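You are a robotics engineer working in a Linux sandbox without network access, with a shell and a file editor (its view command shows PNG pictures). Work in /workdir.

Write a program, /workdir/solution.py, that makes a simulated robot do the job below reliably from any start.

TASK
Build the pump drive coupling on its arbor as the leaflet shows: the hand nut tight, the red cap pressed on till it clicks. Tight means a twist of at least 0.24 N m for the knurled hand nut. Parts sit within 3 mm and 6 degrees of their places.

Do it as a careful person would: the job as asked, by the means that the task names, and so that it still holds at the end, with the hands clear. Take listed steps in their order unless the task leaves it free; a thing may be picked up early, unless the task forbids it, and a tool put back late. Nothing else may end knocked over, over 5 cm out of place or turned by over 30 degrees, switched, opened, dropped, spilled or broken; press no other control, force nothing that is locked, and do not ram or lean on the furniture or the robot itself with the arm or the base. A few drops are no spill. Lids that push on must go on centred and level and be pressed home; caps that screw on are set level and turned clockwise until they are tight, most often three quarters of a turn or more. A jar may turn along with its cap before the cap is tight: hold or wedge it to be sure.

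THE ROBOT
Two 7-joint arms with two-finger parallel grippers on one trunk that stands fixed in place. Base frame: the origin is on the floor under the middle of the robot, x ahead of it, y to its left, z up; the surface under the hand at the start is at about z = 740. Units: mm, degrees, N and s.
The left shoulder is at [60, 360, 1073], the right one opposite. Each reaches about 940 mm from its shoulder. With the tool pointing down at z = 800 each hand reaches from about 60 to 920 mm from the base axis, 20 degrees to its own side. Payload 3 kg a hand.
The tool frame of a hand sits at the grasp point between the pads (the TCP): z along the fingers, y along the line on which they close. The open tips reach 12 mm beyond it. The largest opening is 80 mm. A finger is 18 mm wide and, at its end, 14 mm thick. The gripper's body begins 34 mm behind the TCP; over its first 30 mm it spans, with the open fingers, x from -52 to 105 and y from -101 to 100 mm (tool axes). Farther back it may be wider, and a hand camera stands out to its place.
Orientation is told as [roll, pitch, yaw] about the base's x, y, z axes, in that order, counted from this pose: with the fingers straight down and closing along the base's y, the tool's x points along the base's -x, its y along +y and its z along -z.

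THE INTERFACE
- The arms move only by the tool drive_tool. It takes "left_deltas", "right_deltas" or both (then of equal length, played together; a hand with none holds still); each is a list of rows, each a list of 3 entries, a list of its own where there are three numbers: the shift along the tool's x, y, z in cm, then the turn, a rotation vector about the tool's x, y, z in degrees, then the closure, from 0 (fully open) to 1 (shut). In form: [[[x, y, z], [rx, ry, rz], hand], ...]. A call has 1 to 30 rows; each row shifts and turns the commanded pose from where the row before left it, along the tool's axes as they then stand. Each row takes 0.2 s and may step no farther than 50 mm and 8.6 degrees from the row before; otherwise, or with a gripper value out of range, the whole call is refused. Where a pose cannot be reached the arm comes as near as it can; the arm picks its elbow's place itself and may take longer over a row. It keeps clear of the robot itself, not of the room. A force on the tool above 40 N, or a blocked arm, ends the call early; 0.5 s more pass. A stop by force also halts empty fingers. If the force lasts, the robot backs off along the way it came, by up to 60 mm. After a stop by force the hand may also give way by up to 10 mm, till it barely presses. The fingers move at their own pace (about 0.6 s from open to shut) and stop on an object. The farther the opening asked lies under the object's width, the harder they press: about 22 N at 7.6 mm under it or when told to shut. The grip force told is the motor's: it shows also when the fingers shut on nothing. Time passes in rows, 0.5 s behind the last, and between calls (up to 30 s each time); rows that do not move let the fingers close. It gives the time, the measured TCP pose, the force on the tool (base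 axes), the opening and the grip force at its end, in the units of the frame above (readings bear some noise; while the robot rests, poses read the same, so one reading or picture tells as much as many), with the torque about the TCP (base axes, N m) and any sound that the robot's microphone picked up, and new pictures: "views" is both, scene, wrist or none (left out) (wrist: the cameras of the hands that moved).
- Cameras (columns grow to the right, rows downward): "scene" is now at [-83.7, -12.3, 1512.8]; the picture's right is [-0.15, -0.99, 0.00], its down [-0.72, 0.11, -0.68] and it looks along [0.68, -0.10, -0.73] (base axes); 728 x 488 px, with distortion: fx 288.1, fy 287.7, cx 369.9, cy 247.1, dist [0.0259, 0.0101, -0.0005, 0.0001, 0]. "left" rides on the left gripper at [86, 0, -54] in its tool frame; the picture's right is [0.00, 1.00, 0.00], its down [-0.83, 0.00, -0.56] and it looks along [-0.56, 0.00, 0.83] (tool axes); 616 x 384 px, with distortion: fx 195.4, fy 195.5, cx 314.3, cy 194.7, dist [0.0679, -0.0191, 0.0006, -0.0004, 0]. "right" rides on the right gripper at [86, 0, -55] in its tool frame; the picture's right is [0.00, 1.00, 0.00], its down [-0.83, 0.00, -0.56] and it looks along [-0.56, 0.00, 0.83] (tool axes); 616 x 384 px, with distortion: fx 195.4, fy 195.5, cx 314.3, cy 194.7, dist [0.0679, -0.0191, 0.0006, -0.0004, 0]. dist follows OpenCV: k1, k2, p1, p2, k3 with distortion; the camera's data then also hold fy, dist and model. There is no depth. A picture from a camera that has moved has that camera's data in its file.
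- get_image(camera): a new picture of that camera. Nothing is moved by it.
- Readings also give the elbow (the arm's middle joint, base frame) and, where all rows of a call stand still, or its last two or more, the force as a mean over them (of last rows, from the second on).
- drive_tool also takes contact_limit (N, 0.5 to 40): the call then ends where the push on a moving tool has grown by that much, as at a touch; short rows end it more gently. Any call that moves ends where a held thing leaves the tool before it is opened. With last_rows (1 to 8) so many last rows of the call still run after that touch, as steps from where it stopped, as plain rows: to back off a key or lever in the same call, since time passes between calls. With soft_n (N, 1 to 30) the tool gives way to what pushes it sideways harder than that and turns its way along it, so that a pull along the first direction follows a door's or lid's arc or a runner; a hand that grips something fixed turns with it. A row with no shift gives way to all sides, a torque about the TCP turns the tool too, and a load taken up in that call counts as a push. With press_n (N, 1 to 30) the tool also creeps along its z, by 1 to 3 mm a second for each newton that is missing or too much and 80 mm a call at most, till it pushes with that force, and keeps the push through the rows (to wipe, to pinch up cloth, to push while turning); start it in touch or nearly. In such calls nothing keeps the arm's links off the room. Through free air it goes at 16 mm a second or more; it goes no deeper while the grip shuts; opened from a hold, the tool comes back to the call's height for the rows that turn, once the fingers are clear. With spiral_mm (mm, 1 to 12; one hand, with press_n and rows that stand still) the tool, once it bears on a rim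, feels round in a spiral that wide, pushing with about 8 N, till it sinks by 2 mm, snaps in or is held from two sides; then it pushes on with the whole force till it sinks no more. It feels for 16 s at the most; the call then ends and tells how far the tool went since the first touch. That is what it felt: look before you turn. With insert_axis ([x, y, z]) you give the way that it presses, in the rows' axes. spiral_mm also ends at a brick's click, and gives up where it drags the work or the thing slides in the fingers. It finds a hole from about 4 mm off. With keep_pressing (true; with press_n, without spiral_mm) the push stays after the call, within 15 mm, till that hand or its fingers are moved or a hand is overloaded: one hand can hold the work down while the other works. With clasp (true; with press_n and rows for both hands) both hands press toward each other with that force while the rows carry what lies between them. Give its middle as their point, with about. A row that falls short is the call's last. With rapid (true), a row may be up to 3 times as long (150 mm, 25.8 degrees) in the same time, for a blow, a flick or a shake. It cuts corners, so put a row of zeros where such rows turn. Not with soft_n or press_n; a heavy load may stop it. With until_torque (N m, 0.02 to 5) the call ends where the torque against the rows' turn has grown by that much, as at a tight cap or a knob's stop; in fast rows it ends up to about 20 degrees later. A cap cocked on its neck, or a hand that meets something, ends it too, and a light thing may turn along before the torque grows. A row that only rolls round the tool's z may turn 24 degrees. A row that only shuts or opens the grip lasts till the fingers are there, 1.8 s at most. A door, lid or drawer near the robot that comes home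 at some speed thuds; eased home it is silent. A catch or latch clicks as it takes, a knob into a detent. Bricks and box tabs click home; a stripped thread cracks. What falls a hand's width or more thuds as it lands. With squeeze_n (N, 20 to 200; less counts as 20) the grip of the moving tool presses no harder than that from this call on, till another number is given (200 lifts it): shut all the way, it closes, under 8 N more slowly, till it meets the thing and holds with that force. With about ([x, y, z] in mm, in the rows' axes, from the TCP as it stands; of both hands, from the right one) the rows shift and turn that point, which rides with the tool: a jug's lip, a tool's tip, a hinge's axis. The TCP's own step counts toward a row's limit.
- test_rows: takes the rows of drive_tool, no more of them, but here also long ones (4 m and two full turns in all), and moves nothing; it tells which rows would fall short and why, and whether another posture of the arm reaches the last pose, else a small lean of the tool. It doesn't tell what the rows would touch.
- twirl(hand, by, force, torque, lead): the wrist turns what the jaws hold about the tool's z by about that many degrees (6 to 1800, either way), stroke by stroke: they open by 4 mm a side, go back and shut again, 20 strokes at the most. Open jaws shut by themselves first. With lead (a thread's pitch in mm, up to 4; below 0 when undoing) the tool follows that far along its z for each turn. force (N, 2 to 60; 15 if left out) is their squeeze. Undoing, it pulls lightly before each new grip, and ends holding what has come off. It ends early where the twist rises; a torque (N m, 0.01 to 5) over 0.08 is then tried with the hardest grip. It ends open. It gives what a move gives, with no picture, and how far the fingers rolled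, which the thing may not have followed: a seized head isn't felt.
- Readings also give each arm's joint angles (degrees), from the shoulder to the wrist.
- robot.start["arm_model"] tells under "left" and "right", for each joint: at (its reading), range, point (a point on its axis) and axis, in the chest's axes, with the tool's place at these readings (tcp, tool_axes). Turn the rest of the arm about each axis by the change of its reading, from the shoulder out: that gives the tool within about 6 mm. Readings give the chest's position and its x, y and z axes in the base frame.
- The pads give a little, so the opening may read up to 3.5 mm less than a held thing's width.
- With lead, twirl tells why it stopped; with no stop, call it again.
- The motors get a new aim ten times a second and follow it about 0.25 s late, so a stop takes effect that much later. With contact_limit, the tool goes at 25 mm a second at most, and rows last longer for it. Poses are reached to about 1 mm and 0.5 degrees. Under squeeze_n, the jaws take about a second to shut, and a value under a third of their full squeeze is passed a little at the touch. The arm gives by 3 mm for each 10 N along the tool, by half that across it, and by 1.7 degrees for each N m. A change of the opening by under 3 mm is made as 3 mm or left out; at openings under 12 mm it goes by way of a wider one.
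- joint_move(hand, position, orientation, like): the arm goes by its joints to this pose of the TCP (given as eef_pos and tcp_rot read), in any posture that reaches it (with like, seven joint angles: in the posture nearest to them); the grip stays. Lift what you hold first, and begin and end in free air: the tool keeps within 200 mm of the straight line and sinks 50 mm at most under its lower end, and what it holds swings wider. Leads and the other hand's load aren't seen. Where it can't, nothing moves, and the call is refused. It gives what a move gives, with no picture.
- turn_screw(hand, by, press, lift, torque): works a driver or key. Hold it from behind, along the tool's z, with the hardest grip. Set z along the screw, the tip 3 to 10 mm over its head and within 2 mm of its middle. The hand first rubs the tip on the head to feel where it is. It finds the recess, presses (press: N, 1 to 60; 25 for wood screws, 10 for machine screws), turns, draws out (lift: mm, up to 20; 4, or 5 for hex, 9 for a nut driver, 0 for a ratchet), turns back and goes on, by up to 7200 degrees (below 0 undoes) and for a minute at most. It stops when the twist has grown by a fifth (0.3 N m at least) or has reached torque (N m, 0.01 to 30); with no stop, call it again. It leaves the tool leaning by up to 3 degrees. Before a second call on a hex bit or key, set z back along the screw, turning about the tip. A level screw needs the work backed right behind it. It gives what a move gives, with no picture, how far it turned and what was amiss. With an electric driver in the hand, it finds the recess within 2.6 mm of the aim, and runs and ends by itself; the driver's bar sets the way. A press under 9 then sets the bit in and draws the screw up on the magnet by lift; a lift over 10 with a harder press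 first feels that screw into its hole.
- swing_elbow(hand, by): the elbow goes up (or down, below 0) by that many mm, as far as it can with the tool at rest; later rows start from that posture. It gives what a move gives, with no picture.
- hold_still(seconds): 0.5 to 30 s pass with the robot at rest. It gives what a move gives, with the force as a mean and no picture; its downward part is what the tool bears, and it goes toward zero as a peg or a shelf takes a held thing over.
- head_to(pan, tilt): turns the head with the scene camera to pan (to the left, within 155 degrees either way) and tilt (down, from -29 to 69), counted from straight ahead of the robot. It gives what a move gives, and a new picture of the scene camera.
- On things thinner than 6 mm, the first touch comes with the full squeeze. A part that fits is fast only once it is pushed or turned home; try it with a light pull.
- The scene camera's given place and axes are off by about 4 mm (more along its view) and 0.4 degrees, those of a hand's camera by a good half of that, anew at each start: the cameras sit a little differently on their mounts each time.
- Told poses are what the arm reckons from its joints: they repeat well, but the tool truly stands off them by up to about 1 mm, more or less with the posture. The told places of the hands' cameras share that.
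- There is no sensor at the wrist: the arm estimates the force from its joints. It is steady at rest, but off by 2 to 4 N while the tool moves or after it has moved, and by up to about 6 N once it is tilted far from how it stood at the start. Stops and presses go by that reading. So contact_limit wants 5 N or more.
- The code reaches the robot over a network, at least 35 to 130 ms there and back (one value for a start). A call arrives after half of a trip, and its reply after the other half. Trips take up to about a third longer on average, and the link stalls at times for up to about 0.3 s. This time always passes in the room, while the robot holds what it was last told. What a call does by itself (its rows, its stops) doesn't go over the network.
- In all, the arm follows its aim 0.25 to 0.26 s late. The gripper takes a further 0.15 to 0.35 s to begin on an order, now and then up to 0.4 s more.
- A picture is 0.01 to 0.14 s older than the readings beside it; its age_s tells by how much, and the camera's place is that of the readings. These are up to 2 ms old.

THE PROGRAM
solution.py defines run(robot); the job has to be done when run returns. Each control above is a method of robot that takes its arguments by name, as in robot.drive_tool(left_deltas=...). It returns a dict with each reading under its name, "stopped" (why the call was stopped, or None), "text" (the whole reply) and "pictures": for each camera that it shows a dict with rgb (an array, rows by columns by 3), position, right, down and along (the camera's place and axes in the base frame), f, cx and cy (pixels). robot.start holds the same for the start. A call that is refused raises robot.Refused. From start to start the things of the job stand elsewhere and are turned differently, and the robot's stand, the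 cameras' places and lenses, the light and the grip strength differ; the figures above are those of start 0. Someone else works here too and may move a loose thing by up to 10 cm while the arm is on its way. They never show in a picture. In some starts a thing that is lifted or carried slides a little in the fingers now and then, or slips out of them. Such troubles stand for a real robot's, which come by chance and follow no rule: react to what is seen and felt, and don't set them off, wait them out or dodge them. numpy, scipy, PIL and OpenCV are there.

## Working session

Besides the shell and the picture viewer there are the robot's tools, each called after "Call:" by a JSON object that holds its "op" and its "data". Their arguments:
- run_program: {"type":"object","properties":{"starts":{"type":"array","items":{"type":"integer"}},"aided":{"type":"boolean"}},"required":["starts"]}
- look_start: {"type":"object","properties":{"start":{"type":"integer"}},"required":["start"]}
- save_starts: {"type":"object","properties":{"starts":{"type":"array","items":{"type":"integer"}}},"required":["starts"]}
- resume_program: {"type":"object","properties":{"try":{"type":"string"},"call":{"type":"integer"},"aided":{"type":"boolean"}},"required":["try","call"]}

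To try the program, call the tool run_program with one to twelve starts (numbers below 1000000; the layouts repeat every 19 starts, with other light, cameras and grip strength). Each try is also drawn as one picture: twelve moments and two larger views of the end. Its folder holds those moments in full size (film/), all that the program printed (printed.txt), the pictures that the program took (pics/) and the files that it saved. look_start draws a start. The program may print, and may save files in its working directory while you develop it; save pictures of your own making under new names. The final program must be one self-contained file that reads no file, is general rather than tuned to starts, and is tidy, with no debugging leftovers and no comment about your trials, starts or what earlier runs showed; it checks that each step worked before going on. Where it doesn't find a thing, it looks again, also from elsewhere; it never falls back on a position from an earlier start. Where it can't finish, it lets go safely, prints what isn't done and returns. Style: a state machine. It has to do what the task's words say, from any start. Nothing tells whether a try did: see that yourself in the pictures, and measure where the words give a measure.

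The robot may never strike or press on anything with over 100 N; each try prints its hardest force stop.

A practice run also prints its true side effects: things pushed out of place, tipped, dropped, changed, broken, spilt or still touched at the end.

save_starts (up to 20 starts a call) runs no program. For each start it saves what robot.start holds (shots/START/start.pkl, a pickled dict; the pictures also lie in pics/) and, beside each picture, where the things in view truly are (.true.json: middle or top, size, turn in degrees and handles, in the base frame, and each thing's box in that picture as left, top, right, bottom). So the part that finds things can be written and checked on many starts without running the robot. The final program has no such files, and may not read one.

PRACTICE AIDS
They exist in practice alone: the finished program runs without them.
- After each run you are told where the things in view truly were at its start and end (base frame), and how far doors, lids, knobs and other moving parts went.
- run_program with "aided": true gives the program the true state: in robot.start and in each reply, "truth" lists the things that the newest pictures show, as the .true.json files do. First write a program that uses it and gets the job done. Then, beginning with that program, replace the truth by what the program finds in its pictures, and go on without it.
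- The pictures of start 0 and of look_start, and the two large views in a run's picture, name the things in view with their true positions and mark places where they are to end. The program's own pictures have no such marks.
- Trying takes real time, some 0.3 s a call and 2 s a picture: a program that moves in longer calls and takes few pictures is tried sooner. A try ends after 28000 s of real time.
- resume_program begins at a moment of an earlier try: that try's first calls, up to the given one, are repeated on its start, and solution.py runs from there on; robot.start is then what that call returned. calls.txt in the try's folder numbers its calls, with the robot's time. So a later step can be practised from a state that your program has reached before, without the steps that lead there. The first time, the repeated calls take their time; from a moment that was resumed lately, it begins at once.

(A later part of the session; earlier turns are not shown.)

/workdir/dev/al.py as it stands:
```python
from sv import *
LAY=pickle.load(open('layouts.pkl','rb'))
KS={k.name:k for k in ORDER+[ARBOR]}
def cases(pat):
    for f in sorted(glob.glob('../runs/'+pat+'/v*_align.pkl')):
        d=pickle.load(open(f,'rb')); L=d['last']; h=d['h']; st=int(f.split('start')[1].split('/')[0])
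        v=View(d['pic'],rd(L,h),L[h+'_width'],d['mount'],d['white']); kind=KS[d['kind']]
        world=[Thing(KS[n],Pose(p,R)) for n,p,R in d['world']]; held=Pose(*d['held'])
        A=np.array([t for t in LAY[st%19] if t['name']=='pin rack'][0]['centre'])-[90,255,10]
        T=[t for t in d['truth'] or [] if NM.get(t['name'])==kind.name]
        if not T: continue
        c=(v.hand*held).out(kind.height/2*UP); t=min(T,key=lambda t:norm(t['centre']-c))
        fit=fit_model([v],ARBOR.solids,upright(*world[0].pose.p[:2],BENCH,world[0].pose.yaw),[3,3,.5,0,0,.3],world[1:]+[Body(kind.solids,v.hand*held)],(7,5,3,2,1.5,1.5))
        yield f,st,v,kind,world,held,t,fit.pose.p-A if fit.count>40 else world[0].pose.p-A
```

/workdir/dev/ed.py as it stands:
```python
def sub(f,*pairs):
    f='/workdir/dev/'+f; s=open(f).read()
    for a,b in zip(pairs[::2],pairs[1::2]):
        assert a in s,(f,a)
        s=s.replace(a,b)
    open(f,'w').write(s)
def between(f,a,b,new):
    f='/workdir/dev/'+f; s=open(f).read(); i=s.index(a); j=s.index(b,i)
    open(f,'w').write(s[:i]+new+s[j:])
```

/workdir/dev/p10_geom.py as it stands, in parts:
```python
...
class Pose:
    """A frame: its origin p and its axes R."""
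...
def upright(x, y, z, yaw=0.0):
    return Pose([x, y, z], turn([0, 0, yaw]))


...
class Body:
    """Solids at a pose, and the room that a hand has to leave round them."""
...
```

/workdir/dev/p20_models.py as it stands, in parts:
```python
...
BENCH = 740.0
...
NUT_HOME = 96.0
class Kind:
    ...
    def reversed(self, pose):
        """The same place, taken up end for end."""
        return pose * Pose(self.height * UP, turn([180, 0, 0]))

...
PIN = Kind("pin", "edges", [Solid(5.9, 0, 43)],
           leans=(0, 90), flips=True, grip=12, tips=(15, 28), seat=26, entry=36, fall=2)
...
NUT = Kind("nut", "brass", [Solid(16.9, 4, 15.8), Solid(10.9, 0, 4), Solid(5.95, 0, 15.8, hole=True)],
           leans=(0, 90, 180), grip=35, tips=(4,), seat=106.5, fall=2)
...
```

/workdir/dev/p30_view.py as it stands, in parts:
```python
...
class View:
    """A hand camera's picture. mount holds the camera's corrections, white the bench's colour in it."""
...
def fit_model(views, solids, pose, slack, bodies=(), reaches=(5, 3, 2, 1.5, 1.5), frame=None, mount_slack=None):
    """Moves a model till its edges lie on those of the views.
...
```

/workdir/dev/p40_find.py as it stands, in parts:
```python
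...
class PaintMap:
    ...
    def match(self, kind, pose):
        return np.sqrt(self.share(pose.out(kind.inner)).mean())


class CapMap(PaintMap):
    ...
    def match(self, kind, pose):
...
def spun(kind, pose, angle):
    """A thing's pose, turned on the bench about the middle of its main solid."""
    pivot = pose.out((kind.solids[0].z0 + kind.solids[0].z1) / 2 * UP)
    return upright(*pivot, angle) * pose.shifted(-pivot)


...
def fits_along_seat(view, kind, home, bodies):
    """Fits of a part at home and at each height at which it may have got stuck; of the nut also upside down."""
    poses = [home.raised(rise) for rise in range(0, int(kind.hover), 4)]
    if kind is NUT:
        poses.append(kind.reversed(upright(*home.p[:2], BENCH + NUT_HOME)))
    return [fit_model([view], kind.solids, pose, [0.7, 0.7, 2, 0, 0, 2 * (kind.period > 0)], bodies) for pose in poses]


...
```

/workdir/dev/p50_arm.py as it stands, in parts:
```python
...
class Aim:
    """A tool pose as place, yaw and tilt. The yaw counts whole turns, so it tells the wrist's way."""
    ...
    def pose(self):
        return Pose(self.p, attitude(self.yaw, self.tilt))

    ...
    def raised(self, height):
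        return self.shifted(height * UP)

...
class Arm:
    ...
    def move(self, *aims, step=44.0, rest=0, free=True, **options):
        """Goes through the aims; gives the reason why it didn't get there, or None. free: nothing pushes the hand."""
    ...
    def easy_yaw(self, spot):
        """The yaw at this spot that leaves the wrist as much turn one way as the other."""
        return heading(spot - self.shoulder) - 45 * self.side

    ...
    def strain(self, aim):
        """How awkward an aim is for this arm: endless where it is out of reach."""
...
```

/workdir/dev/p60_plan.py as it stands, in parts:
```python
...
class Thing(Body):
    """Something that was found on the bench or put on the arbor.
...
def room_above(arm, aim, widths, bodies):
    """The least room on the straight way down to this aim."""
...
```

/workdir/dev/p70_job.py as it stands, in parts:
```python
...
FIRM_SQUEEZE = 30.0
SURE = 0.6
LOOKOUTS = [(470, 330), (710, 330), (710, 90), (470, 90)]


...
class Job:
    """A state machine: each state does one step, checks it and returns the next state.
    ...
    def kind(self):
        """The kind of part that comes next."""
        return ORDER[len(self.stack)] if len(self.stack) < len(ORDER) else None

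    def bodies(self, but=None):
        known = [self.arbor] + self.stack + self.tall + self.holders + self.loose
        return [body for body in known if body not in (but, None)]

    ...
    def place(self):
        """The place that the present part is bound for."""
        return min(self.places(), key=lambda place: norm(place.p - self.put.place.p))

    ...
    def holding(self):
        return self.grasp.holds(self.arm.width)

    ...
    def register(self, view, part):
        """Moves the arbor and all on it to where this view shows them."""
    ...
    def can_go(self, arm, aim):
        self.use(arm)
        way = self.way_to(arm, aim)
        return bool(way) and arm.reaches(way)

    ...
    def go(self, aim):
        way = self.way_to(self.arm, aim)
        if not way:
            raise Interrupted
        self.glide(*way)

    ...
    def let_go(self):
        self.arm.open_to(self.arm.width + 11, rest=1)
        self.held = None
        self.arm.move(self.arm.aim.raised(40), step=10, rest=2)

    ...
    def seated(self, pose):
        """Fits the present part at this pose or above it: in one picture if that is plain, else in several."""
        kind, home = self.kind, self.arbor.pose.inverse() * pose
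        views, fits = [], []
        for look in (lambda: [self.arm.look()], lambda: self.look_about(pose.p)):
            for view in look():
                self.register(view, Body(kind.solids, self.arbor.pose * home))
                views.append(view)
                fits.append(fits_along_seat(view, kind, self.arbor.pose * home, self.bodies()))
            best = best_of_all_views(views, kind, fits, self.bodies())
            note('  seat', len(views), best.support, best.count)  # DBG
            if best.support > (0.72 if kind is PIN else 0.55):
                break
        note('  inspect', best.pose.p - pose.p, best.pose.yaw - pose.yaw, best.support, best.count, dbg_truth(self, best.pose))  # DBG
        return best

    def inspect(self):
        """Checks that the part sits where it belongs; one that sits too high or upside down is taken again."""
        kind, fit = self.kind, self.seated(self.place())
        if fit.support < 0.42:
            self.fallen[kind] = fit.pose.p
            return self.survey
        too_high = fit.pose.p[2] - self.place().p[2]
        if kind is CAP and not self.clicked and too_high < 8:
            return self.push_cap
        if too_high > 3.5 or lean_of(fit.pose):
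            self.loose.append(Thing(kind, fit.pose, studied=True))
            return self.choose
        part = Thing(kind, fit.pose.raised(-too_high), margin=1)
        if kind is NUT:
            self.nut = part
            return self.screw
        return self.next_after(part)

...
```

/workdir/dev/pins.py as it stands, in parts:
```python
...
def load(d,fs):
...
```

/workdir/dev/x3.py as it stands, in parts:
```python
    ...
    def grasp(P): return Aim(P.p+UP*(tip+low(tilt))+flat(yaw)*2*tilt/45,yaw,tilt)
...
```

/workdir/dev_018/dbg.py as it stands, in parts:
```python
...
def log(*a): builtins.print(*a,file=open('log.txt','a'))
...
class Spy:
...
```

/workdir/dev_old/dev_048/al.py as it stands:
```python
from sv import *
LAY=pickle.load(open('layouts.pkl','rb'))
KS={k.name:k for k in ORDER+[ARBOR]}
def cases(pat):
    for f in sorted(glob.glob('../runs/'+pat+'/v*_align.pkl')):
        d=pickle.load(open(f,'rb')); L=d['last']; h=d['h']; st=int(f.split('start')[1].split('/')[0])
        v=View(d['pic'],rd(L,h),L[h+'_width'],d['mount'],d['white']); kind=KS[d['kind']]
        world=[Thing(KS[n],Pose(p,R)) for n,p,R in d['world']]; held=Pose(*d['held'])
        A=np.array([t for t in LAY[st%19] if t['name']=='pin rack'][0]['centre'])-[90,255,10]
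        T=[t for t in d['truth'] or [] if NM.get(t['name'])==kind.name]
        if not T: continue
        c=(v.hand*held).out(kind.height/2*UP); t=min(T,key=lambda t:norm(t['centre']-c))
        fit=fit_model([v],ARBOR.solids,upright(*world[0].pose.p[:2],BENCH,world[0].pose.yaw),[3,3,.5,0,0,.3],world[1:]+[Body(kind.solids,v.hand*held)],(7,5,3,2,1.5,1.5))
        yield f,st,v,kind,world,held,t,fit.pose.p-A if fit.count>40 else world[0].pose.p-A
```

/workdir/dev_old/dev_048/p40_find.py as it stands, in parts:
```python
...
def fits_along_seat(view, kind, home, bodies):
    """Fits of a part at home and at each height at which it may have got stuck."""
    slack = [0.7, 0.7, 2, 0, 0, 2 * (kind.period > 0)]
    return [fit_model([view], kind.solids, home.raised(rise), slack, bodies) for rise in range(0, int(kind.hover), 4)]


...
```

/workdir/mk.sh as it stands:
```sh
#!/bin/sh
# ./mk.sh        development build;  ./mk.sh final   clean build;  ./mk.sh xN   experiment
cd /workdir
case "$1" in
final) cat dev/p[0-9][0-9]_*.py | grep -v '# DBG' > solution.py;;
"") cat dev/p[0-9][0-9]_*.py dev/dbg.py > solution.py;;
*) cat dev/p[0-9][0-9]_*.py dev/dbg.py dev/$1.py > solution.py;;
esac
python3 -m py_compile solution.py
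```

```bash
cd /workdir/dev; cat > n4.py <<'E'
from se import *
R=[]
for d in sorted(glob.glob('../runs/04[2-7]*')):
    if not os.path.exists(d+'/log.txt'): continue
    st=None; states={}
    for l in open(d+'/log.txt'):
        if l.startswith('STATE'): st=l[6:].rsplit(' ',1)[0]; first=True
        m=re.match(r'   pic (\d+)',l)
        if m: states[int(m[1])]=(st,first); first=False
    al=None
    for f in sorted(glob.glob(d+'/v*.pkl')):
        s,first=states.get(int(os.path.basename(f)[1:4]),('',0))
        if f.endswith('align.pkl'): al=f
        if not(s in('inspect nut','tighten nut') and first and al): continue
        A=pickle.load(open(al,'rb')); D=pickle.load(open(f,'rb')); h=D['h']
        if h!=A['h']: continue
        v=View(D['pic'],rd(D['last'],h),D['last'][h+'_width'],A['mount'],A['white'])
        W=[Thing(KS[n],Pose(p,Rr)) for n,p,Rr in A['world']]
        job=Job.__new__(Job); job.arbor=W[0]; job.stack=W[1:]; job.tall=[]; job.holders=[]; job.loose=[]; job.arm=type('A',(),{})()
        z=NUT.seat if s[0]=='i' else NUT_HOME
        job.register(v,Body(NUT.solids,W[0].pose.raised(z)))
        F=fits_along_seat(v,NUT,W[0].pose.raised(z),W)
        R.append((s[0],F[0].support,F[-1].support))
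for k in 'it':
    a=np.array([r[1:] for r in R if r[0]==k]); print(k,len(a),np.percentile(a,[0,10,50,90,100],axis=0).T,np.sort(a[:,0]-a[:,1])[:6])
E
python3 n4.py; rm -f log.txt
```

```text
i 40 [[0.56 0.59 0.65 0.71 0.83]
 [0.32 0.36 0.4  0.48 0.49]] [0.11 0.14 0.14 0.17 0.17 0.18]
t 41 [[0.46 0.54 0.72 0.79 0.84]
 [0.32 0.42 0.49 0.55 0.59]] [0.04 0.07 0.1  0.12 0.14 0.15]
```

```bash
cd /workdir/dev; PYTHONPATH=. python3 - <<'E'
from ed import *
sub('p40_find.py','''    """Fits of a part at home and at each height at which it may have got stuck; of the nut also upside down."""
    poses = [home.raised(rise) for rise in range(0, int(kind.hover), 4)]
    if kind is NUT:
        poses.append(kind.reversed(upright(*home.p[:2], BENCH + NUT_HOME)))
    return [fit_model([view], kind.solids, pose, [0.7, 0.7, 2, 0, 0, 2 * (kind.period > 0)], bodies) for pose in poses]
''','''    """Fits of a part at home and at each height at which it may have got stuck."""
    slack = [0.7, 0.7, 2, 0, 0, 2 * (kind.period > 0)]
    return [fit_model([view], kind.solids, home.raised(rise), slack, bodies) for rise in range(0, int(kind.hover), 4)]
''')
sub('p70_job.py','''        kind, fit = self.kind, self.seated(self.place())
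''','''        kind, fit = self.kind, self.seated(self.place())
        if kind is NUT and fit.support < PLAIN:
            overturned = self.seated(NUT.reversed(self.place().raised(NUT_HOME - NUT.seat)))
            fit = max(fit, overturned, key=lambda fit: fit.support)
''','(0.72 if kind is PIN else 0.55)','(0.72 if kind is PIN else PLAIN)','SURE = 0.6\n','SURE = 0.6\nPLAIN = 0.55\n')
E
cat > x11.py <<'E'

# experiment: the nut is tipped on its edge, then misread end for end once; later it is turned over several times
class Wrong(Job):
    tipped=fooled=False
    def carry(self):
        if self.kind is NUT and self.holding() and not self.tipped:
            self.tipped=True; arm=self.arm
            for yaw in arm.easy_yaw(np.array([460,0,740.]))+45*arm.side+np.array([0,45,-45,90,-90]):
                for spot in ([460,0],[430,60*arm.side],[490,120*arm.side],[430,180*arm.side]):
                    aim=Aim([*spot,BENCH+24],yaw,self.grasp.aim.tilt+(-75 if self.grasp.aim.tilt>40 else 52))
                    if arm.strain(aim)<10 and room_above(arm,aim,(46,),self.bodies())>0 and self.can_go(arm,aim):
                        self.go(aim.raised(20)); arm.move(aim.raised(-6),step=5,free=False,contact_limit=7)
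                        part=Thing(NUT,arm.pose*self.held,support=.5); self.fallen[NUT]=part.centre; self.let_go(); self.loose.append(part); log('   TIPPED')
                        return self.choose
        return Job.carry(self)
    def study(self):
        r=Job.study(self)
        for p in self.loose:
            if p.kind is NUT and p.lean==90 and p.studied and not self.fooled: p.pose=spun(NUT,p.pose,180); self.fooled=True; log('   FOOLED')
        return r
_grasps=grasps
def grasps(arms,part,fine):
    for c,g in _grasps(arms,part,fine):
        if part.kind is NUT and not JOB.tipped and g.tilt!=52: continue
        yield c,g
def run(robot):
    global JOB
    JOB=Wrong(Spy(robot)); JOB.run()
E
cd ..; ./mk.sh x11
```

```text
(no output)
```

Call:
{"op": "run_program", "data": {"starts": [155,153,154,157,141,147], "aided": true}}

```text
start 155: the program ran to its end; ended at 1064 s after 472 calls; force stops 0; side effects: none; picture: runs/049_start155/film.png
truly, at the start (base frame, mm): drive pin middle [632.0, 63.0, 762.0], turned -21.0 degrees; coupling bush middle [772.0, -164.0, 757.0], turned -131.0 degrees; drive pin middle [701.0, 61.0, 762.0], turned -102.0 degrees; coupling bush middle [708.0, -290.0, 757.0], turned 6.0 degrees; drive pin middle [574.0, 355.0, 762.0], turned 177.0 degrees; coupling bush middle [795.0, -344.0, 757.0], turned 18.0 degrees; drive pin middle [631.0, 101.0, 762.0], turned 66.0 degrees; coupling bush middle [791.0, -412.0, 757.0], turned -135.0 degrees; square-bore drive hub middle [524.0, 30.0, 753.0], turned 54.0 degrees; spacer collar middle [543.0, 244.0, 745.0], turned 135.0 degrees; pump-side hub middle [515.0, -211.0, 756.0], turned -157.0 degrees; thrust washer middle [702.0, -420.0, 754.0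], turned -76.0 degrees; knurled hand nut middle [743.0, -227.0, 748.0], turned 120.0 degrees; thread guard cap middle [665.0, 132.0, 747.0], turned -151.0 degrees; washer stand middle [702.0, -420.0, 746.0], turned -76.0 degrees; pin rack middle [775.0, 190.0, 750.0], turned -90.0 degrees
truly, at the end (base frame, mm): drive pin middle [711.0, -90.0, 788.0], turned 161.0 degrees; coupling bush middle [659.0, -91.0, 793.0], turned -66.0 degrees; drive pin middle [659.0, -91.0, 788.0], turned -143.0 degrees; coupling bush middle [711.0, -90.0, 793.0], turned -122.0 degrees; drive pin middle [711.0, -38.0, 788.0], turned -102.0 degrees; coupling bush middle [658.0, -39.0, 793.0], turned 32.0 degrees; drive pin middle [658.0, -39.0, 788.0], turned 37.0 degrees; coupling bush middle [711.0, -38.0, 793.0], turned 143.0 degrees; square-bore drive hub middle [685.0, -64.0, 777.0], turned 0.0 degrees; pump-side hub middle [685.0, -65.0, 816.0], turned -89.0 degrees; thrust washer middle [685.0, -64.0, 834.0], turned 16.0 degrees; knurled hand nut middle [685.0, -65.0, 844.0], turned -102.0 degrees; thread guard cap middle [685.0, -65.0, 863.0], turned -173.0 degrees
The pin has slipped out of the fingers; looking for it.
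The coupling is built.

start 153: the program ran to its end; ended at 1069 s after 482 calls; force stops 0; side effects: none; picture: runs/049_start153/film.png
truly, at the start (base frame, mm): drive pin middle [668.0, 287.0, 762.0], turned 124.0 degrees; coupling bush middle [602.0, -383.0, 757.0], turned 82.0 degrees; drive pin middle [727.0, 101.0, 762.0], turned 77.0 degrees; coupling bush middle [765.0, 42.0, 757.0], turned 19.0 degrees; drive pin middle [391.0, 250.0, 762.0], turned 34.0 degrees; coupling bush middle [596.0, -103.0, 757.0], turned 10.0 degrees; drive pin middle [797.0, 278.0, 762.0], turned -138.0 degrees; coupling bush middle [720.0, -79.0, 757.0], turned -109.0 degrees; square-bore drive hub middle [523.0, 192.0, 753.0], turned -150.0 degrees; spacer collar middle [514.0, -18.0, 745.0], turned -149.0 degrees; pump-side hub middle [713.0, -210.0, 756.0], turned 161.0 degrees; thrust washer middle [487.0, -248.0, 754.0], turned -95.0 degrees; knurled hand nut middle [494.0, -135.0, 748.0], turned -141.0 degrees; thread guard cap middle [626.0, 215.0, 747.0], turned -179.0 degrees; washer stand middle [487.0, -248.0, 746.0], turned -95.0 degrees
truly, at the end (base frame, mm): drive pin middle [661.0, 61.0, 788.0], turned 166.0 degrees; coupling bush middle [608.0, 61.0, 793.0], turned 177.0 degrees; drive pin middle [610.0, 9.0, 788.0], turned 106.0 degrees; coupling bush middle [661.0, 62.0, 793.0], turned -172.0 degrees; coupling bush middle [662.0, 9.0, 793.0], turned -90.0 degrees; drive pin middle [609.0, 61.0, 788.0], turned 78.0 degrees; coupling bush middle [610.0, 8.0, 793.0], turned -21.0 degrees; square-bore drive hub middle [635.0, 35.0, 777.0], turned -179.0 degrees; pump-side hub middle [635.0, 35.0, 816.0], turned -179.0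 degrees; thrust washer middle [636.0, 35.0, 834.0], turned 10.0 degrees; knurled hand nut middle [635.0, 35.0, 844.0], turned -1.0 degrees; thread guard cap middle [635.0, 35.0, 863.0], turned 163.0 degrees
The coupling is built.

start 154: the program ran to its end; ended at 1681 s after 765 calls; force stops 0; side effects: none; picture: runs/049_start154/film.png
truly, at the start (base frame, mm): drive pin middle [757.0, 47.0, 762.0], turned 89.0 degrees; coupling bush middle [680.0, -341.0, 757.0], turned -133.0 degrees; drive pin middle [756.0, 12.0, 762.0], turned -37.0 degrees; coupling bush middle [573.0, -290.0, 757.0], turned -111.0 degrees; drive pin middle [570.0, 137.0, 762.0], turned 133.0 degrees; coupling bush middle [788.0, -252.0, 757.0], turned 0.0 degrees; drive pin middle [788.0, 124.0, 762.0], turned -86.0 degrees; coupling bush middle [783.0, -380.0, 757.0], turned -70.0 degrees; square-bore drive hub middle [836.0, 267.0, 753.0], turned -60.0 degrees; spacer collar middle [590.0, 82.0, 745.0], turned -165.0 degrees; pump-side hub middle [428.0, -91.0, 756.0], turned -134.0 degrees; thrust washer middle [501.0, -370.0, 754.0], turned -60.0 degrees; knurled hand nut middle [658.0, -278.0, 748.0], turned 156.0 degrees; thread guard cap middle [454.0, 84.0, 747.0], turned 34.0 degrees; washer stand middle [501.0, -370.0, 746.0], turned -60.0 degrees; pin rack middle [725.0, 190.0, 750.0], turned -90.0 degrees
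truly, at the end (base frame, mm): drive pin middle [609.0, -91.0, 788.0], turned 145.0 degrees; coupling bush middle [661.0, -91.0, 793.0], turned 151.0 degrees; coupling bush middle [609.0, -91.0, 793.0], turned 173.0 degrees; drive pin middle [609.0, -39.0, 788.0], turned -147.0 degrees; coupling bush middle [609.0, -39.0, 793.0], turned -48.0 degrees; square-bore drive hub middle [635.0, -65.0, 777.0], turned 91.0 degrees; pump-side hub middle [635.0, -65.0, 816.0], turned -89.0 degrees; thrust washer middle [635.0, -66.0, 834.0], turned 15.0 degrees; knurled hand nut middle [641.0, -63.0, 871.0], turned 96.0 degrees; thread guard cap middle [454.0, 84.0, 747.0], turned 34.0 degrees
Not done: nut, cap (8 tries to find the part where a hand can take it failed).

start 157: the program ran to its end; ended at 1097 s after 487 calls; force stops 0; side effects: none; picture: runs/049_start157/film.png
truly, at the start (base frame, mm): drive pin middle [678.0, 366.0, 762.0], turned -130.0 degrees; coupling bush middle [741.0, -247.0, 757.0], turned -156.0 degrees; drive pin middle [740.0, 118.0, 762.0], turned 80.0 degrees; coupling bush middle [783.0, -197.0, 757.0], turned -94.0 degrees; drive pin middle [745.0, -123.0, 762.0], turned 57.0 degrees; coupling bush middle [633.0, -435.0, 757.0], turned 70.0 degrees; drive pin middle [745.0, -41.0, 762.0], turned 15.0 degrees; coupling bush middle [737.0, -411.0, 757.0], turned -102.0 degrees; square-bore drive hub middle [577.0, 214.0, 753.0], turned 35.0 degrees; spacer collar middle [524.0, -41.0, 745.0], turned 164.0 degrees; pump-side hub middle [616.0, -213.0, 756.0], turned 163.0 degrees; thrust washer middle [582.0, -361.0, 754.0], turned -92.0 degrees; knurled hand nut middle [461.0, -113.0, 748.0], turned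 132.0 degrees; thread guard cap middle [759.0, 56.0, 747.0], turned -173.0 degrees; washer stand middle [582.0, -361.0, 746.0], turned -92.0 degrees; pin rack middle [725.0, 240.0, 750.0], turned -90.0 degrees
truly, at the end (base frame, mm): drive pin middle [661.0, 11.0, 788.0], turned -59.0 degrees; coupling bush middle [608.0, 11.0, 793.0], turned -64.0 degrees; drive pin middle [609.0, -41.0, 788.0], turned 79.0 degrees; coupling bush middle [609.0, -41.0, 793.0], turned 102.0 degrees; coupling bush middle [660.0, 11.0, 793.0], turned 60.0 degrees; drive pin middle [609.0, 11.0, 788.0], turned -14.0 degrees; coupling bush middle [661.0, -41.0, 793.0], turned -173.0 degrees; square-bore drive hub middle [635.0, -15.0, 777.0], turned 0.0 degrees; pump-side hub middle [635.0, -15.0, 816.0], turned -179.0 degrees; thrust washer middle [635.0, -15.0, 834.0], turned 12.0 degrees; knurled hand nut middle [635.0, -15.0, 844.0], turned -115.0 degrees; thread guard cap middle [635.0, -15.0, 863.0], turned 122.0 degrees
The coupling is built.

start 141: the program ran to its end; ended at 1132 s after 505 calls; force stops 0; side effects: none; picture: runs/049_start141/film.png
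truly, at the start (base frame, mm): drive pin middle [892.0, 210.0, 762.0], turned 112.0 degrees; coupling bush middle [781.0, -26.0, 757.0], turned -125.0 degrees; drive pin middle [674.0, 110.0, 762.0], turned -8.0 degrees; coupling bush middle [725.0, -18.0, 757.0], turned 39.0 degrees; drive pin middle [516.0, 276.0, 762.0], turned -106.0 degrees; coupling bush middle [494.0, -100.0, 757.0], turned 15.0 degrees; drive pin middle [628.0, 92.0, 762.0], turned -161.0 degrees; coupling bush middle [688.0, -462.0, 757.0], turned 98.0 degrees; square-bore drive hub middle [488.0, 144.0, 753.0], turned 108.0 degrees; spacer collar middle [539.0, -23.0, 745.0], turned 11.0 degrees; pump-side hub middle [694.0, -284.0, 756.0], turned 29.0 degrees; thrust washer middle [487.0, -377.0, 754.0], turned -53.0 degrees; knurled hand nut middle [512.0, -218.0, 748.0], turned -158.0 degrees; thread guard cap middle [592.0, 87.0, 747.0], turned 140.0 degrees; washer stand middle [487.0, -377.0, 746.0], turned -53.0 degrees; pin rack middle [725.0, 190.0, 750.0], turned -90.0 degrees
truly, at the end (base frame, mm): drive pin middle [609.0, -38.0, 788.0], turned 112.0 degrees; coupling bush middle [609.0, -39.0, 793.0], turned -138.0 degrees; drive pin middle [661.0, -91.0, 788.0], turned 142.0 degrees; coupling bush middle [609.0, -91.0, 793.0], turned 111.0 degrees; drive pin middle [608.0, -91.0, 788.0], turned -152.0 degrees; coupling bush middle [661.0, -39.0, 793.0], turned 29.0 degrees; drive pin middle [661.0, -39.0, 788.0], turned 99.0 degrees; coupling bush middle [661.0, -91.0, 793.0], turned 31.0 degrees; square-bore drive hub middle [635.0, -65.0, 777.0], turned 90.0 degrees; pump-side hub middle [635.0, -64.0, 816.0], turned 90.0 degrees; thrust washer middle [636.0,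 -65.0, 834.0], turned 11.0 degrees; knurled hand nut middle [635.0, -65.0, 844.0], turned -30.0 degrees; thread guard cap middle [635.0, -65.0, 863.0], turned 119.0 degrees
The drive hub could not be taken where it was seen; looking again.
The coupling is built.

start 147: the program ran to its end; ended at 1106 s after 491 calls; force stops 0; side effects: none; picture: runs/049_start147/film.png
truly, at the start (base frame, mm): drive pin middle [598.0, 249.0, 762.0], turned 0.0 degrees; coupling bush middle [604.0, -311.0, 757.0], turned -33.0 degrees; drive pin middle [557.0, 193.0, 762.0], turned 49.0 degrees; coupling bush middle [749.0, -92.0, 757.0], turned 58.0 degrees; drive pin middle [764.0, 24.0, 762.0], turned -1.0 degrees; coupling bush middle [703.0, -422.0, 757.0], turned 88.0 degrees; drive pin middle [500.0, 372.0, 762.0], turned 55.0 degrees; coupling bush middle [681.0, -231.0, 757.0], turned -159.0 degrees; square-bore drive hub middle [824.0, 344.0, 753.0], turned -101.0 degrees; spacer collar middle [449.0, 206.0, 745.0], turned -87.0 degrees; pump-side hub middle [778.0, -309.0, 756.0], turned -5.0 degrees; thrust washer middle [597.0, -176.0, 754.0], turned -98.0 degrees; knurled hand nut middle [524.0, 22.0, 748.0], turned -84.0 degrees; thread guard cap middle [777.0, 78.0, 747.0], turned 91.0 degrees; washer stand middle [597.0, -176.0, 746.0], turned -98.0 degrees; pin rack middle [725.0, 290.0, 750.0], turned -90.0 degrees
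truly, at the end (base frame, mm): drive pin middle [609.0, 9.0, 788.0], turned -90.0 degrees; coupling bush middle [609.0, 61.0, 793.0], turned 52.0 degrees; drive pin middle [661.0, 61.0, 788.0], turned 147.0 degrees; coupling bush middle [609.0, 8.0, 793.0], turned 113.0 degrees; drive pin middle [609.0, 61.0, 788.0], turned -61.0 degrees; coupling bush middle [662.0, 9.0, 793.0], turned 20.0 degrees; coupling bush middle [661.0, 61.0, 793.0], turned 171.0 degrees; square-bore drive hub middle [635.0, 35.0, 777.0], turned -180.0 degrees; pump-side hub middle [635.0, 35.0, 816.0], turned 0.0 degrees; thrust washer middle [635.0, 34.0, 834.0], turned 14.0 degrees; knurled hand nut middle [635.0, 35.0, 844.0], turned 122.0 degrees; thread guard cap middle [635.0, 35.0, 863.0], turned 36.0 degrees
The bush could not be taken where it was seen; looking again.
The coupling is built.
```

```bash
cd /workdir; for s in 155 153 157 141 147; do echo "== $s"; sed -n '/STATE choose nut/,/STATE screw/p' runs/049_start$s/log.txt | grep -E "TIPPED|FOOLED|study|grasp|inhand|seat|inspect|set down|spiral|put |DROP|close" | grep -v STATE | cut -c1-150; done; echo == 154; sed -n '/STATE choose nut/,$p' runs/049_start154/log.txt | grep -v "pic \|stock pin\|stock wash\|stock leaf\| nb " | cut -c1-200 | head -120
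```

```text
== 155
  grasp right [ 741.91 -228.82  758.45] -80.0 52 o 57.0 tip 4 0.0 0 0 sk 0.0 cost 22.77 q3 29.3
  close [-0.37  0.14 -0.06] 0.0 0.99 68 err [-1.1  0.2 -0.2] tilt 0
   TIPPED
  study [  1.26 -10.2   -0.21] 90 [0.15 0.99 0.  ] 0.55 err [ 0.4 -5.  -1.1] tilt 90
   FOOLED
  grasp left [461.74   1.81 756.35] -98.91 45 o 57.0 tip 1.5 0.0 0 0.0 sk 0.0 cost 15.87 q3 13.7
  close [-0.8   0.37 -0.01] 0.0 0.55 155 err [ 0.8 -0.8 -1.1] tilt 90
  put -105 -45.0 0.0 cost 4.79
  inhand [-0.78  0.79 -0.2 ] -0.01 0.74 190 err [ 0.7 -1.4  0.5] tilt 0
  seat 1 0.74 132
  inspect [-0.32  0.38  0.55] 0.0 0.74 132 err [ 0.6 -1.1  1.2] tilt 0
== 153
  grasp right [ 496.9  -130.82  758.49] 70.0 52 o 57.0 tip 4 0.0 0 0 sk 0.0 cost 18.9 q3 20.8
  close [-0.11  0.02 -0.03] 0.0 0.98 64 err [ 1.2  0.4 -0.1] tilt 0
   TIPPED
  study [-1.44 -5.38 -1.2 ] 90 [-0.09 -1.    0.  ] 0.77 err [-0.4  0.2 -1.1] tilt 90
   FOOLED
  grasp right [459.45   2.34 756.36] 84.76 45 o 57.0 tip 1.5 0.0 0 0.0 sk 0.0 cost 13.14 q3 16.6
  close [2.92 0.08 0.05] -135.0 0.44 150 err [ 2.  -3.7 -1. ] tilt 90
  put 105 -45.0 0.0 cost 3.84
  inhand [-0.7  -1.97  0.47] -0.02 0.43 180 err [ 1.9  0.5 -3.7] tilt 179
  seat 1 0.0 123
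  seat 5 0.26 419
  inspect [ 0.04 -0.24  0.16] -0.0 0.26 419 err [ 1.1  0.7 11.9] tilt 180
  seat 1 0.75 98
  inspect [ 1.04 -0.73  0.24] -0.0 0.75 98 err [ 0.5 -0.3 -0.3] tilt 180
  grasp right [632.54  37.18 852.3 ] 140.0 52 o 57.0 tip 2 0.0 0 0 sk 0.0 cost 60.67 q3 3.6
  close [1.74 0.29 0.09] -0.05 0.93 97 err [ 2.3 -0.  -0.2] tilt 180
  set down [400.07   0.07 763.42] 226.64 -23.92
  study [ 5.74  2.66 -0.57] 90 [-0.7  -0.71  0.  ] 0.83 err [ 2.3  0.3 -1.1] tilt 90
  grasp left [398.84  -4.23 756.35] -134.46 45 o 57.0 tip 1.5 0.0 0 0.0 sk 0.0 cost 12.92 q3 -7.1
  close [-1.22 -0.59 -0.03] -29.74 0.64 157 err [ 1.1 -0.3 -1.1] tilt 90
  put -135 -45.1 0.0 cost 3.7
  inhand [ 0.67 -0.24 -0.06] 0.01 0.76 171 err [-1.2 -0.2 -0.4] tilt 0
  seat 1 0.79 132
  inspect [0.22 0.26 0.39] -0.03 0.79 132 err [-0.7 -0.5  0.3] tilt 0
== 157
  grasp right [ 460.46 -107.95  758.45] 80.0 52 o 57.0 tip 4 0.0 0 0 sk 0.0 cost 18.59 q3 15.1
  close [-0.66 -0.21 -0.02] 0.0 0.99 68 err [-1.2  1.8 -0.2] tilt 0
   TIPPED
  study [ 5.78 -8.38 -1.94] 90 [-0.49 -0.87  0.  ] 0.42 err [-1.4 -2.5 -0.1] tilt 90
  study [-0.06  0.22  0.01] 90 [-0.14 -0.99  0.  ] 0.55 err [ 0.1  0.6 -0.1] tilt 90
   FOOLED
  grasp right [467.83   2.7  756.36] 81.87 45 o 57.0 tip 1.5 0.0 0 0.0 sk 0.0 cost 14.97 q3 10.4
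  close [-1.57  0.67  0.02] 81.87 0.5 156 err [-2.2 -2.7 -0.1] tilt 90
  put 135 -45.0 0.0 cost 3.48
  inhand [  0.69   0.7  -15.92] -0.08 0.51 160 err [ -1.3   0.  -19.6] tilt 180
  seat 1 0.13 132
  seat 5 0.36 462
  inspect [-0.32 -0.07 -0.13] -0.02 0.36 462 err [-1.9 -0.1 10.4] tilt 180
  seat 1 0.79 97
  inspect [-0.18  0.16  0.5 ] 0.01 0.79 97 err [-2.4  0.5  0.6] tilt 180
  grasp right [630.67 -10.11 853.19] 120.0 52 o 57.0 tip 2 0.0 0 0 sk 0.0 cost 59.43 q3 28.3
  close [0.44 0.48 0.03] -0.15 0.99 101 err [-1.9  1.   0.6] tilt 180
  set down [399.62  -0.4  763.44] 226.64 -24.32
  study [ 0.96  2.94 -4.15] 90 [-0.69 -0.72 -0.  ] 0.84 err [-1.1  0.4 -1.1] tilt 90
  grasp left [394.41  -4.1  756.36] -133.67 45 o 57.0 tip 1.5 0.0 0 0.0 sk 0.0 cost 13.64 q3 -14.4
  close [ 1.31 -0.23  0.01] 0.0 0.58 155 err [ 0.2  0.2 -1.1] tilt 90
  put -105 -45.0 0.0 cost 4.32
  inhand [-0.95  0.54  0.11] -0.12 0.82 189 err [0.5 0.3 0.5] tilt 0
  spiral 0.5 [ 2.   3.6 -3.4] [0.11 1.84]
  seat 1 0.69 132
  inspect [0.38 0.4  0.61] 0.0 0.69 132 err [ 0.7 -0.8  0.6] tilt 0
== 141
  grasp right [ 513.11 -213.43  758.47] 80.0 52 o 57.0 tip 4 0.0 0 0 sk 0.0 cost 18.19 q3 13.7
  close [-0.48  0.22 -0.04] 0.0 0.96 68 err [-0.4  1.2 -0.2] tilt 0
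   TIPPED
  study [ 2.06 -6.47 -1.69] 90 [-0.05 -1.    0.  ] 0.79 err [-0.7 -0.4 -1.1] tilt 90
   FOOLED
  grasp right [463.24   1.76 756.37] 87.26 45 o 57.0 tip 1.5 0.0 0 0.0 sk 0.0 cost 12.47 q3 8.0
  close [0.63 1.17 0.01] 18.43 0.43 156 err [ 0.  -3.2 -1.1] tilt 90
  put 105 -45.0 0.0 cost 3.34
  inhand [  4.6    0.28 -14.91] -0.01 0.47 152 err [ -1.4   4.4 -17.9] tilt 178
  spiral -24.1 [-0.9  0.3 -0.2] [-0.3   2.78]
  seat 1 0.0 140
  seat 5 0.34 471
  inspect [ 0.09 -0.07  0.94] 0.0 0.34 471 err [-1.1  1.5 11.4] tilt 180
  seat 1 0.82 99
  inspect [-0.13  0.28  0.42] 0.02 0.82 99 err [-1.3  0.5  0.5] tilt 180
  grasp right [633.06 -59.64 853.11] 100.0 52 o 57.0 tip 2 0.0 0 0 sk 0.0 cost 59.12 q3 4.5
  close [1.02 0.33 0.01] -0.28 0.92 94 err [-0.2  0.8  0.5] tilt 180
  set down [399.85  -0.16 764.64] 226.64 -24.12
  study [-0.46  4.1  -3.92] 90 [-0.71 -0.71  0.  ] 0.79 err [ 0.3  0.  -1.1] tilt 90
  grasp left [392.83  -1.49 756.36] -135.1 45 o 57.0 tip 1.5 0.0 0 0.0 sk 0.0 cost 13.98 q3 -16.3
  close [-0.13 -0.56  0.  ] -147.72 0.6 155 err [ 0.3 -0.6 -1.1] tilt 90
  put -105 -45.0 0.0 cost 4.9
  inhand [-0.61  0.4  -0.43] 0.02 0.81 183 err [ 0.3 -0.6  0.6] tilt 1
  seat 1 0.72 129
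  inspect [0.19 0.92 0.4 ] 0.0 0.72 129 err [ 0.2 -0.7  0.7] tilt 0
== 147
  grasp left [523.24  18.39 758.46] -110.0 52 o 57.0 tip 4 0.0 0 0 sk 0.0 cost 18.97 q3 21.0
  close [ 0.18 -0.27 -0.08] 0.0 1.0 64 err [-0.1 -0.9 -0.2] tilt 0
   TIPPED
  study [1.23 6.1  0.83] 90 [-0.04  1.    0.  ] 0.82 err [ 1.1  1.  -1.1] tilt 90
   FOOLED
  grasp left [462.06  -1.16 756.37] -87.62 45 o 57.0 tip 1.5 0.0 0 0.0 sk 0.0 cost 12.85 q3 8.3
  close [-1.08 -1.34  0.01] -116.57 0.42 156 err [-0.6  3.6 -1.1] tilt 90
  put -135 -44.9 0.0 cost 3.76
  inhand [ 6.54 -0.11  1.48] -0.01 0.39 160 err [-5.3 -5.1 -1.7] tilt 179
  seat 1 0.02 132
  seat 5 0.35 437
  inspect [-0.28  0.16 -0.32] -0.08 0.35 437 err [-0.9 -1.3 10.2] tilt 180
  seat 1 0.74 96
  inspect [ 0.84 -0.5   0.48] -0.05 0.74 96 err [-0.  -0.8  0. ] tilt 180
  grasp left [633.64  30.49 852.6 ] -110.0 52 o 57.0 tip 2 0.0 0 0 sk 0.0 cost 59.79 q3 11.4
  close [ 0.35  0.68 -0.04] -0.2 1.0 88 err [ 0.3 -0.2 -0. ] tilt 180
  set down [399.66   0.36 763.9 ] -226.64 -24.42
  study [ 1.32 -4.91 -1.51] 90 [-0.71  0.7   0.  ] 0.8 err [ 0.1 -0.1 -1.1] tilt 90
  grasp right [394.59   2.43 756.35] 135.54 45 o 57.0 tip 1.5 0.0 0 0.0 sk 0.0 cost 13.2 q3 7.4
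  close [ 0.07  0.83 -0.01] 157.52 0.63 156 err [ 0.4  1.  -1.1] tilt 90
  put 105 -44.7 0.0 cost 4.01
  inhand [-0.03 -1.5  -0.21] -0.1 0.68 181 err [ 0.8  1.  -0.5] tilt 0
  seat 1 0.76 133
  inspect [ 0.26 -0.52  0.25] -0.0 0.76 133 err [1.4 0.5 0.4] tilt 0
== 154
STATE choose nut 595.8
  grasp right [ 660.9  -279.53  758.49] -60.0 52 o 57.0 tip 4 0.0 0 0 sk 0.0 cost 19.77 q3 18.3
STATE approach nut 595.8
  close [-0.08  0.21 -0.07] 0.0 1.0 68 err [ 0.7  1.2 -0.2] tilt 0
STATE grip nut 606.1
  width 34.4 held [-12.08  -0.    14.54]
STATE carry nut 611.0
   [286] stopped in row 6 (right hand): F changed by as much as was asked; ..
   TIPPED
STATE choose nut 625.0
STATE study nut 625.0
  study [-3.18 -5.    0.32] 90 [-0.11 -0.99  0.  ] 0.78 err [-0.7 -0.8 -1.1] tilt 90
   FOOLED
STATE choose nut 656.4
  grasp right [457.77  -0.85 756.36] 83.82 45 o 57.0 tip 1.5 -3.16 0 0.0 sk 0.0 cost 17.89 q3 17.4
STATE approach nut 630.4
  close [-0.05  0.7  -0.01] 0.0 0.42 155 err [-0.7 -4.2 -1.1] tilt 90
STATE grip nut 669.9
  width 34.9 held [5.2  0.   4.63]
STATE carry nut 674.4
  put 135 -45.0 0.0 cost 3.92
STATE align nut 680.3
  register [ 0.23  0.11 -0.56] 0.81 78
  inhand [ -0.27  -0.84 -22.9 ] 0.03 0.52 117 err [  0.4   0.2 -27.6] tilt 176
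STATE insert nut 684.6
   [317] stopped in row 9 (right hand): F changed by as much as was asked; ..
  down -4.6 [-1.4  1.1  1.7] [0.54 0.15]
STATE release nut 686.9
STATE inspect nut 689.9
  register [ 0.11 -0.02  0.24] 0.55 31
  seat 1 0.33 178
  register [-0.56 -0.04  0.44] 0.94 212
  register [ 0.5   0.18 -0.28] 0.87 175
  register [-0.15  0.35  0.33] 0.84 214
  register [-0.49 -0.19 -0.14] 0.95 172
  seat 5 0.3 396
  inspect [ 0.42  0.65 12.23] 0.0 0.3 396 err [-4.1 -0.4 -4.8] tilt 141
  register [-0.04 -0.03  0.01] 0.92 180
  seat 1 0.39 42
  register [ 0.22 -0.12  0.04] 0.95 217
  register [ 0.56 -0.24 -0.15] 0.89 183
  register [-0.28  0.59  0.11] 0.86 218
  register [-0.19 -0.47  0.09] 0.91 180
  seat 5 0.33 175
  inspect [-0.15  0.45 27.35] -0.01 0.33 175 err [-5.4 -0.3  0.2] tilt 141
STATE survey nut 745.5
STATE take_stock nut 780.1
   stock cap [453.26  84.49 740.  ] 0 0.87 err [-0.7  0.5 -0.4] tilt 0
   stock nut [638.3  -61.46 865.81] 0 0.32 err [-2.7  1.5  2.7] tilt 141
   TILTED {'name': 'knurled hand nut', 'centre': [641.0, -63.0, 871.0], 'size': [34.0, 34.0, 16.0], 'yaw': 96.0, 'tilt': 141, 'foot_top_z': [852.0, 891.0]}
STATE choose nut 780.1
STATE study nut 780.1
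STATE choose nut 809.5
STATE survey nut 809.5
STATE take_stock nut 897.5
   stock cap [454.89  84.42 740.01] 0 0.91 err [ 0.9  0.4 -0.3] tilt 0
   stock nut [ 260.9  -223.57  740.  ] 0 0.42 err [-380.1 -160.6 -123.1] tilt 141
   TILTED {'name': 'knurled hand nut', 'centre': [641.0, -63.0, 871.0], 'size': [34.0, 34.0, 16.0], 'yaw': 96.0, 'tilt': 141, 'foot_top_z': [852.0, 891.0]}
STATE choose nut 897.5
  untwist [-13.   -2.3  11.5  90.5   0.6  91.5  -1.4]
STATE study nut 916.3
STATE choose nut 927.8
STATE survey nut 927.8
STATE take_stock nut 1015.2
   stock cap [454.85  84.38 740.01] 0 0.9 err [ 0.8  0.4 -0.3] tilt 0
   stock nut [ 262.48 -205.62  739.99] 0 0.42 err [-378.5 -142.6 -123.1] tilt 141
   TILTED {'name': 'knurled hand nut', 'centre': [641.0, -63.0, 871.0], 'size': [34.0, 34.0, 16.0], 'yaw': 96.0, 'tilt': 141, 'foot_top_z': [852.0, 891.0]}
STATE choose nut 1015.2
  untwist [-8.  -2.1  6.8 90.   0.3 92.1 -1.2]
STATE study nut 1035.1
STATE choose nut 1047.1
STATE survey nut 1047.1
STATE take_stock nut 1134.2
   stock cap [453.98  84.33 740.  ] 0 0.88 err [-0.   0.3 -0.3] tilt 0
   stock nut [ 293.7  -195.14  740.  ] 0 0.4 err [-347.3 -132.1 -123.1] tilt 141
   TILTED {'name': 'knurled hand nut', 'centre': [641.0, -63.0, 871.0], 'size': [34.0, 34.0, 16.0], 'yaw': 96.0, 'tilt': 141, 'foot_top_z': [852.0, 891.0]}
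STATE choose nut 1134.2
STATE study nut 1134.2
STATE choose nut 1170.8
STATE survey nut 1170.8
STATE take_stock nut 1258.8
   stock cap [454.06  84.66 740.  ] 0 0.91 err [ 0.1  0.7 -0.3] tilt 0
   stock nut [638.19 -61.15 866.21] 0 0.25 err [-2.8  1.9  3.1] tilt 141
   TILTED {'name': 'knurled hand nut', 'centre': [641.0, -63.0, 871.0], 'size': [34.0, 34.0, 16.0], 'yaw': 96.0, 'tilt': 141, 'foot_top_z': [852.0, 891.0]}
STATE choose nut 1258.8
  untwist [-2.9 -1.9  1.8 90.   0.1 92.1 -0.9]
STATE study nut 1279.3
STATE choose nut 1301.5
STATE survey nut 1301.5
  untwist [-14.9  -2.3  13.4  90.4   0.8  91.6  -1.8]
STATE take_stock nut 1395.9
   stock cap [454.79  84.51 740.01] 0 0.9 err [ 0.8  0.5 -0.3] tilt 0
   stock nut [ 293.57 -291.34  740.  ] 0 0.41 err [-347.4 -228.3 -123.1] tilt 141
   TILTED {'name': 'knurled hand nut', 'centre': [641.0, -63.0, 871.0], 'size': [34.0, 34.0, 16.0], 'yaw': 96.0, 'tilt': 141, 'foot_top_z': [852.0, 891.0]}
STATE choose nut 1395.9
  untwist [-16.   -2.3  14.5  90.4   0.5  91.6  -1.6]
STATE study nut 1416.5
STATE choose nut 1427.6
STATE survey nut 1427.6
STATE take_stock nut 1514.5
   stock cap [454.05  84.79 739.98] 0 0.96 err [ 0.   0.8 -0.4] tilt 0
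   stock nut [ 260.59 -215.29  739.98] 0 0.21 err [-380.4 -152.3 -123.1] tilt 141
   TILTED {'name': 'knurled hand nut', 'centre': [641.0, -63.0, 871.0], 'size': [34.0, 34.0, 16.0], 'yaw': 96.0, 'tilt': 141, 'foot_top_z': [852.0, 891.0]}
STATE choose nut 1514.5
  untwist [-13.5  -2.2  12.1  90.2   0.4  91.8  -1.3]
STATE study nut 1534.7
STATE choose nut 1546.5
STATE survey nut 1546.5
STATE take_stock nut 1634.4
   stock cap [454.25  84.39 740.  ] 0 0.91 err [ 0.3  0.4 -0.3] tilt 0
   stock nut [ 312.38 -208.71  756.9 ] 0 0.44 err [-332.4 -138.8 -114.1] tilt 141
   TILTED {'name': 'knurled hand nut', 'centre': [641.0, -63.0, 871.0], 'size': [34.0, 34.0, 16.0], 'yaw': 96.0, 'tilt': 141, 'foot_top_z': [852.0, 891.0]}
STATE choose nut 1634.4
  untwist [-6.  -2.   4.8 90.1  0.2 91.9 -1.2]
STATE study nut 1654.6
STATE choose nut 1672.0
STATE survey nut 1672.0
GIVE UP Traceback (most recent call last):
  File "solution.py", line 1327, in run
    state = state()
```

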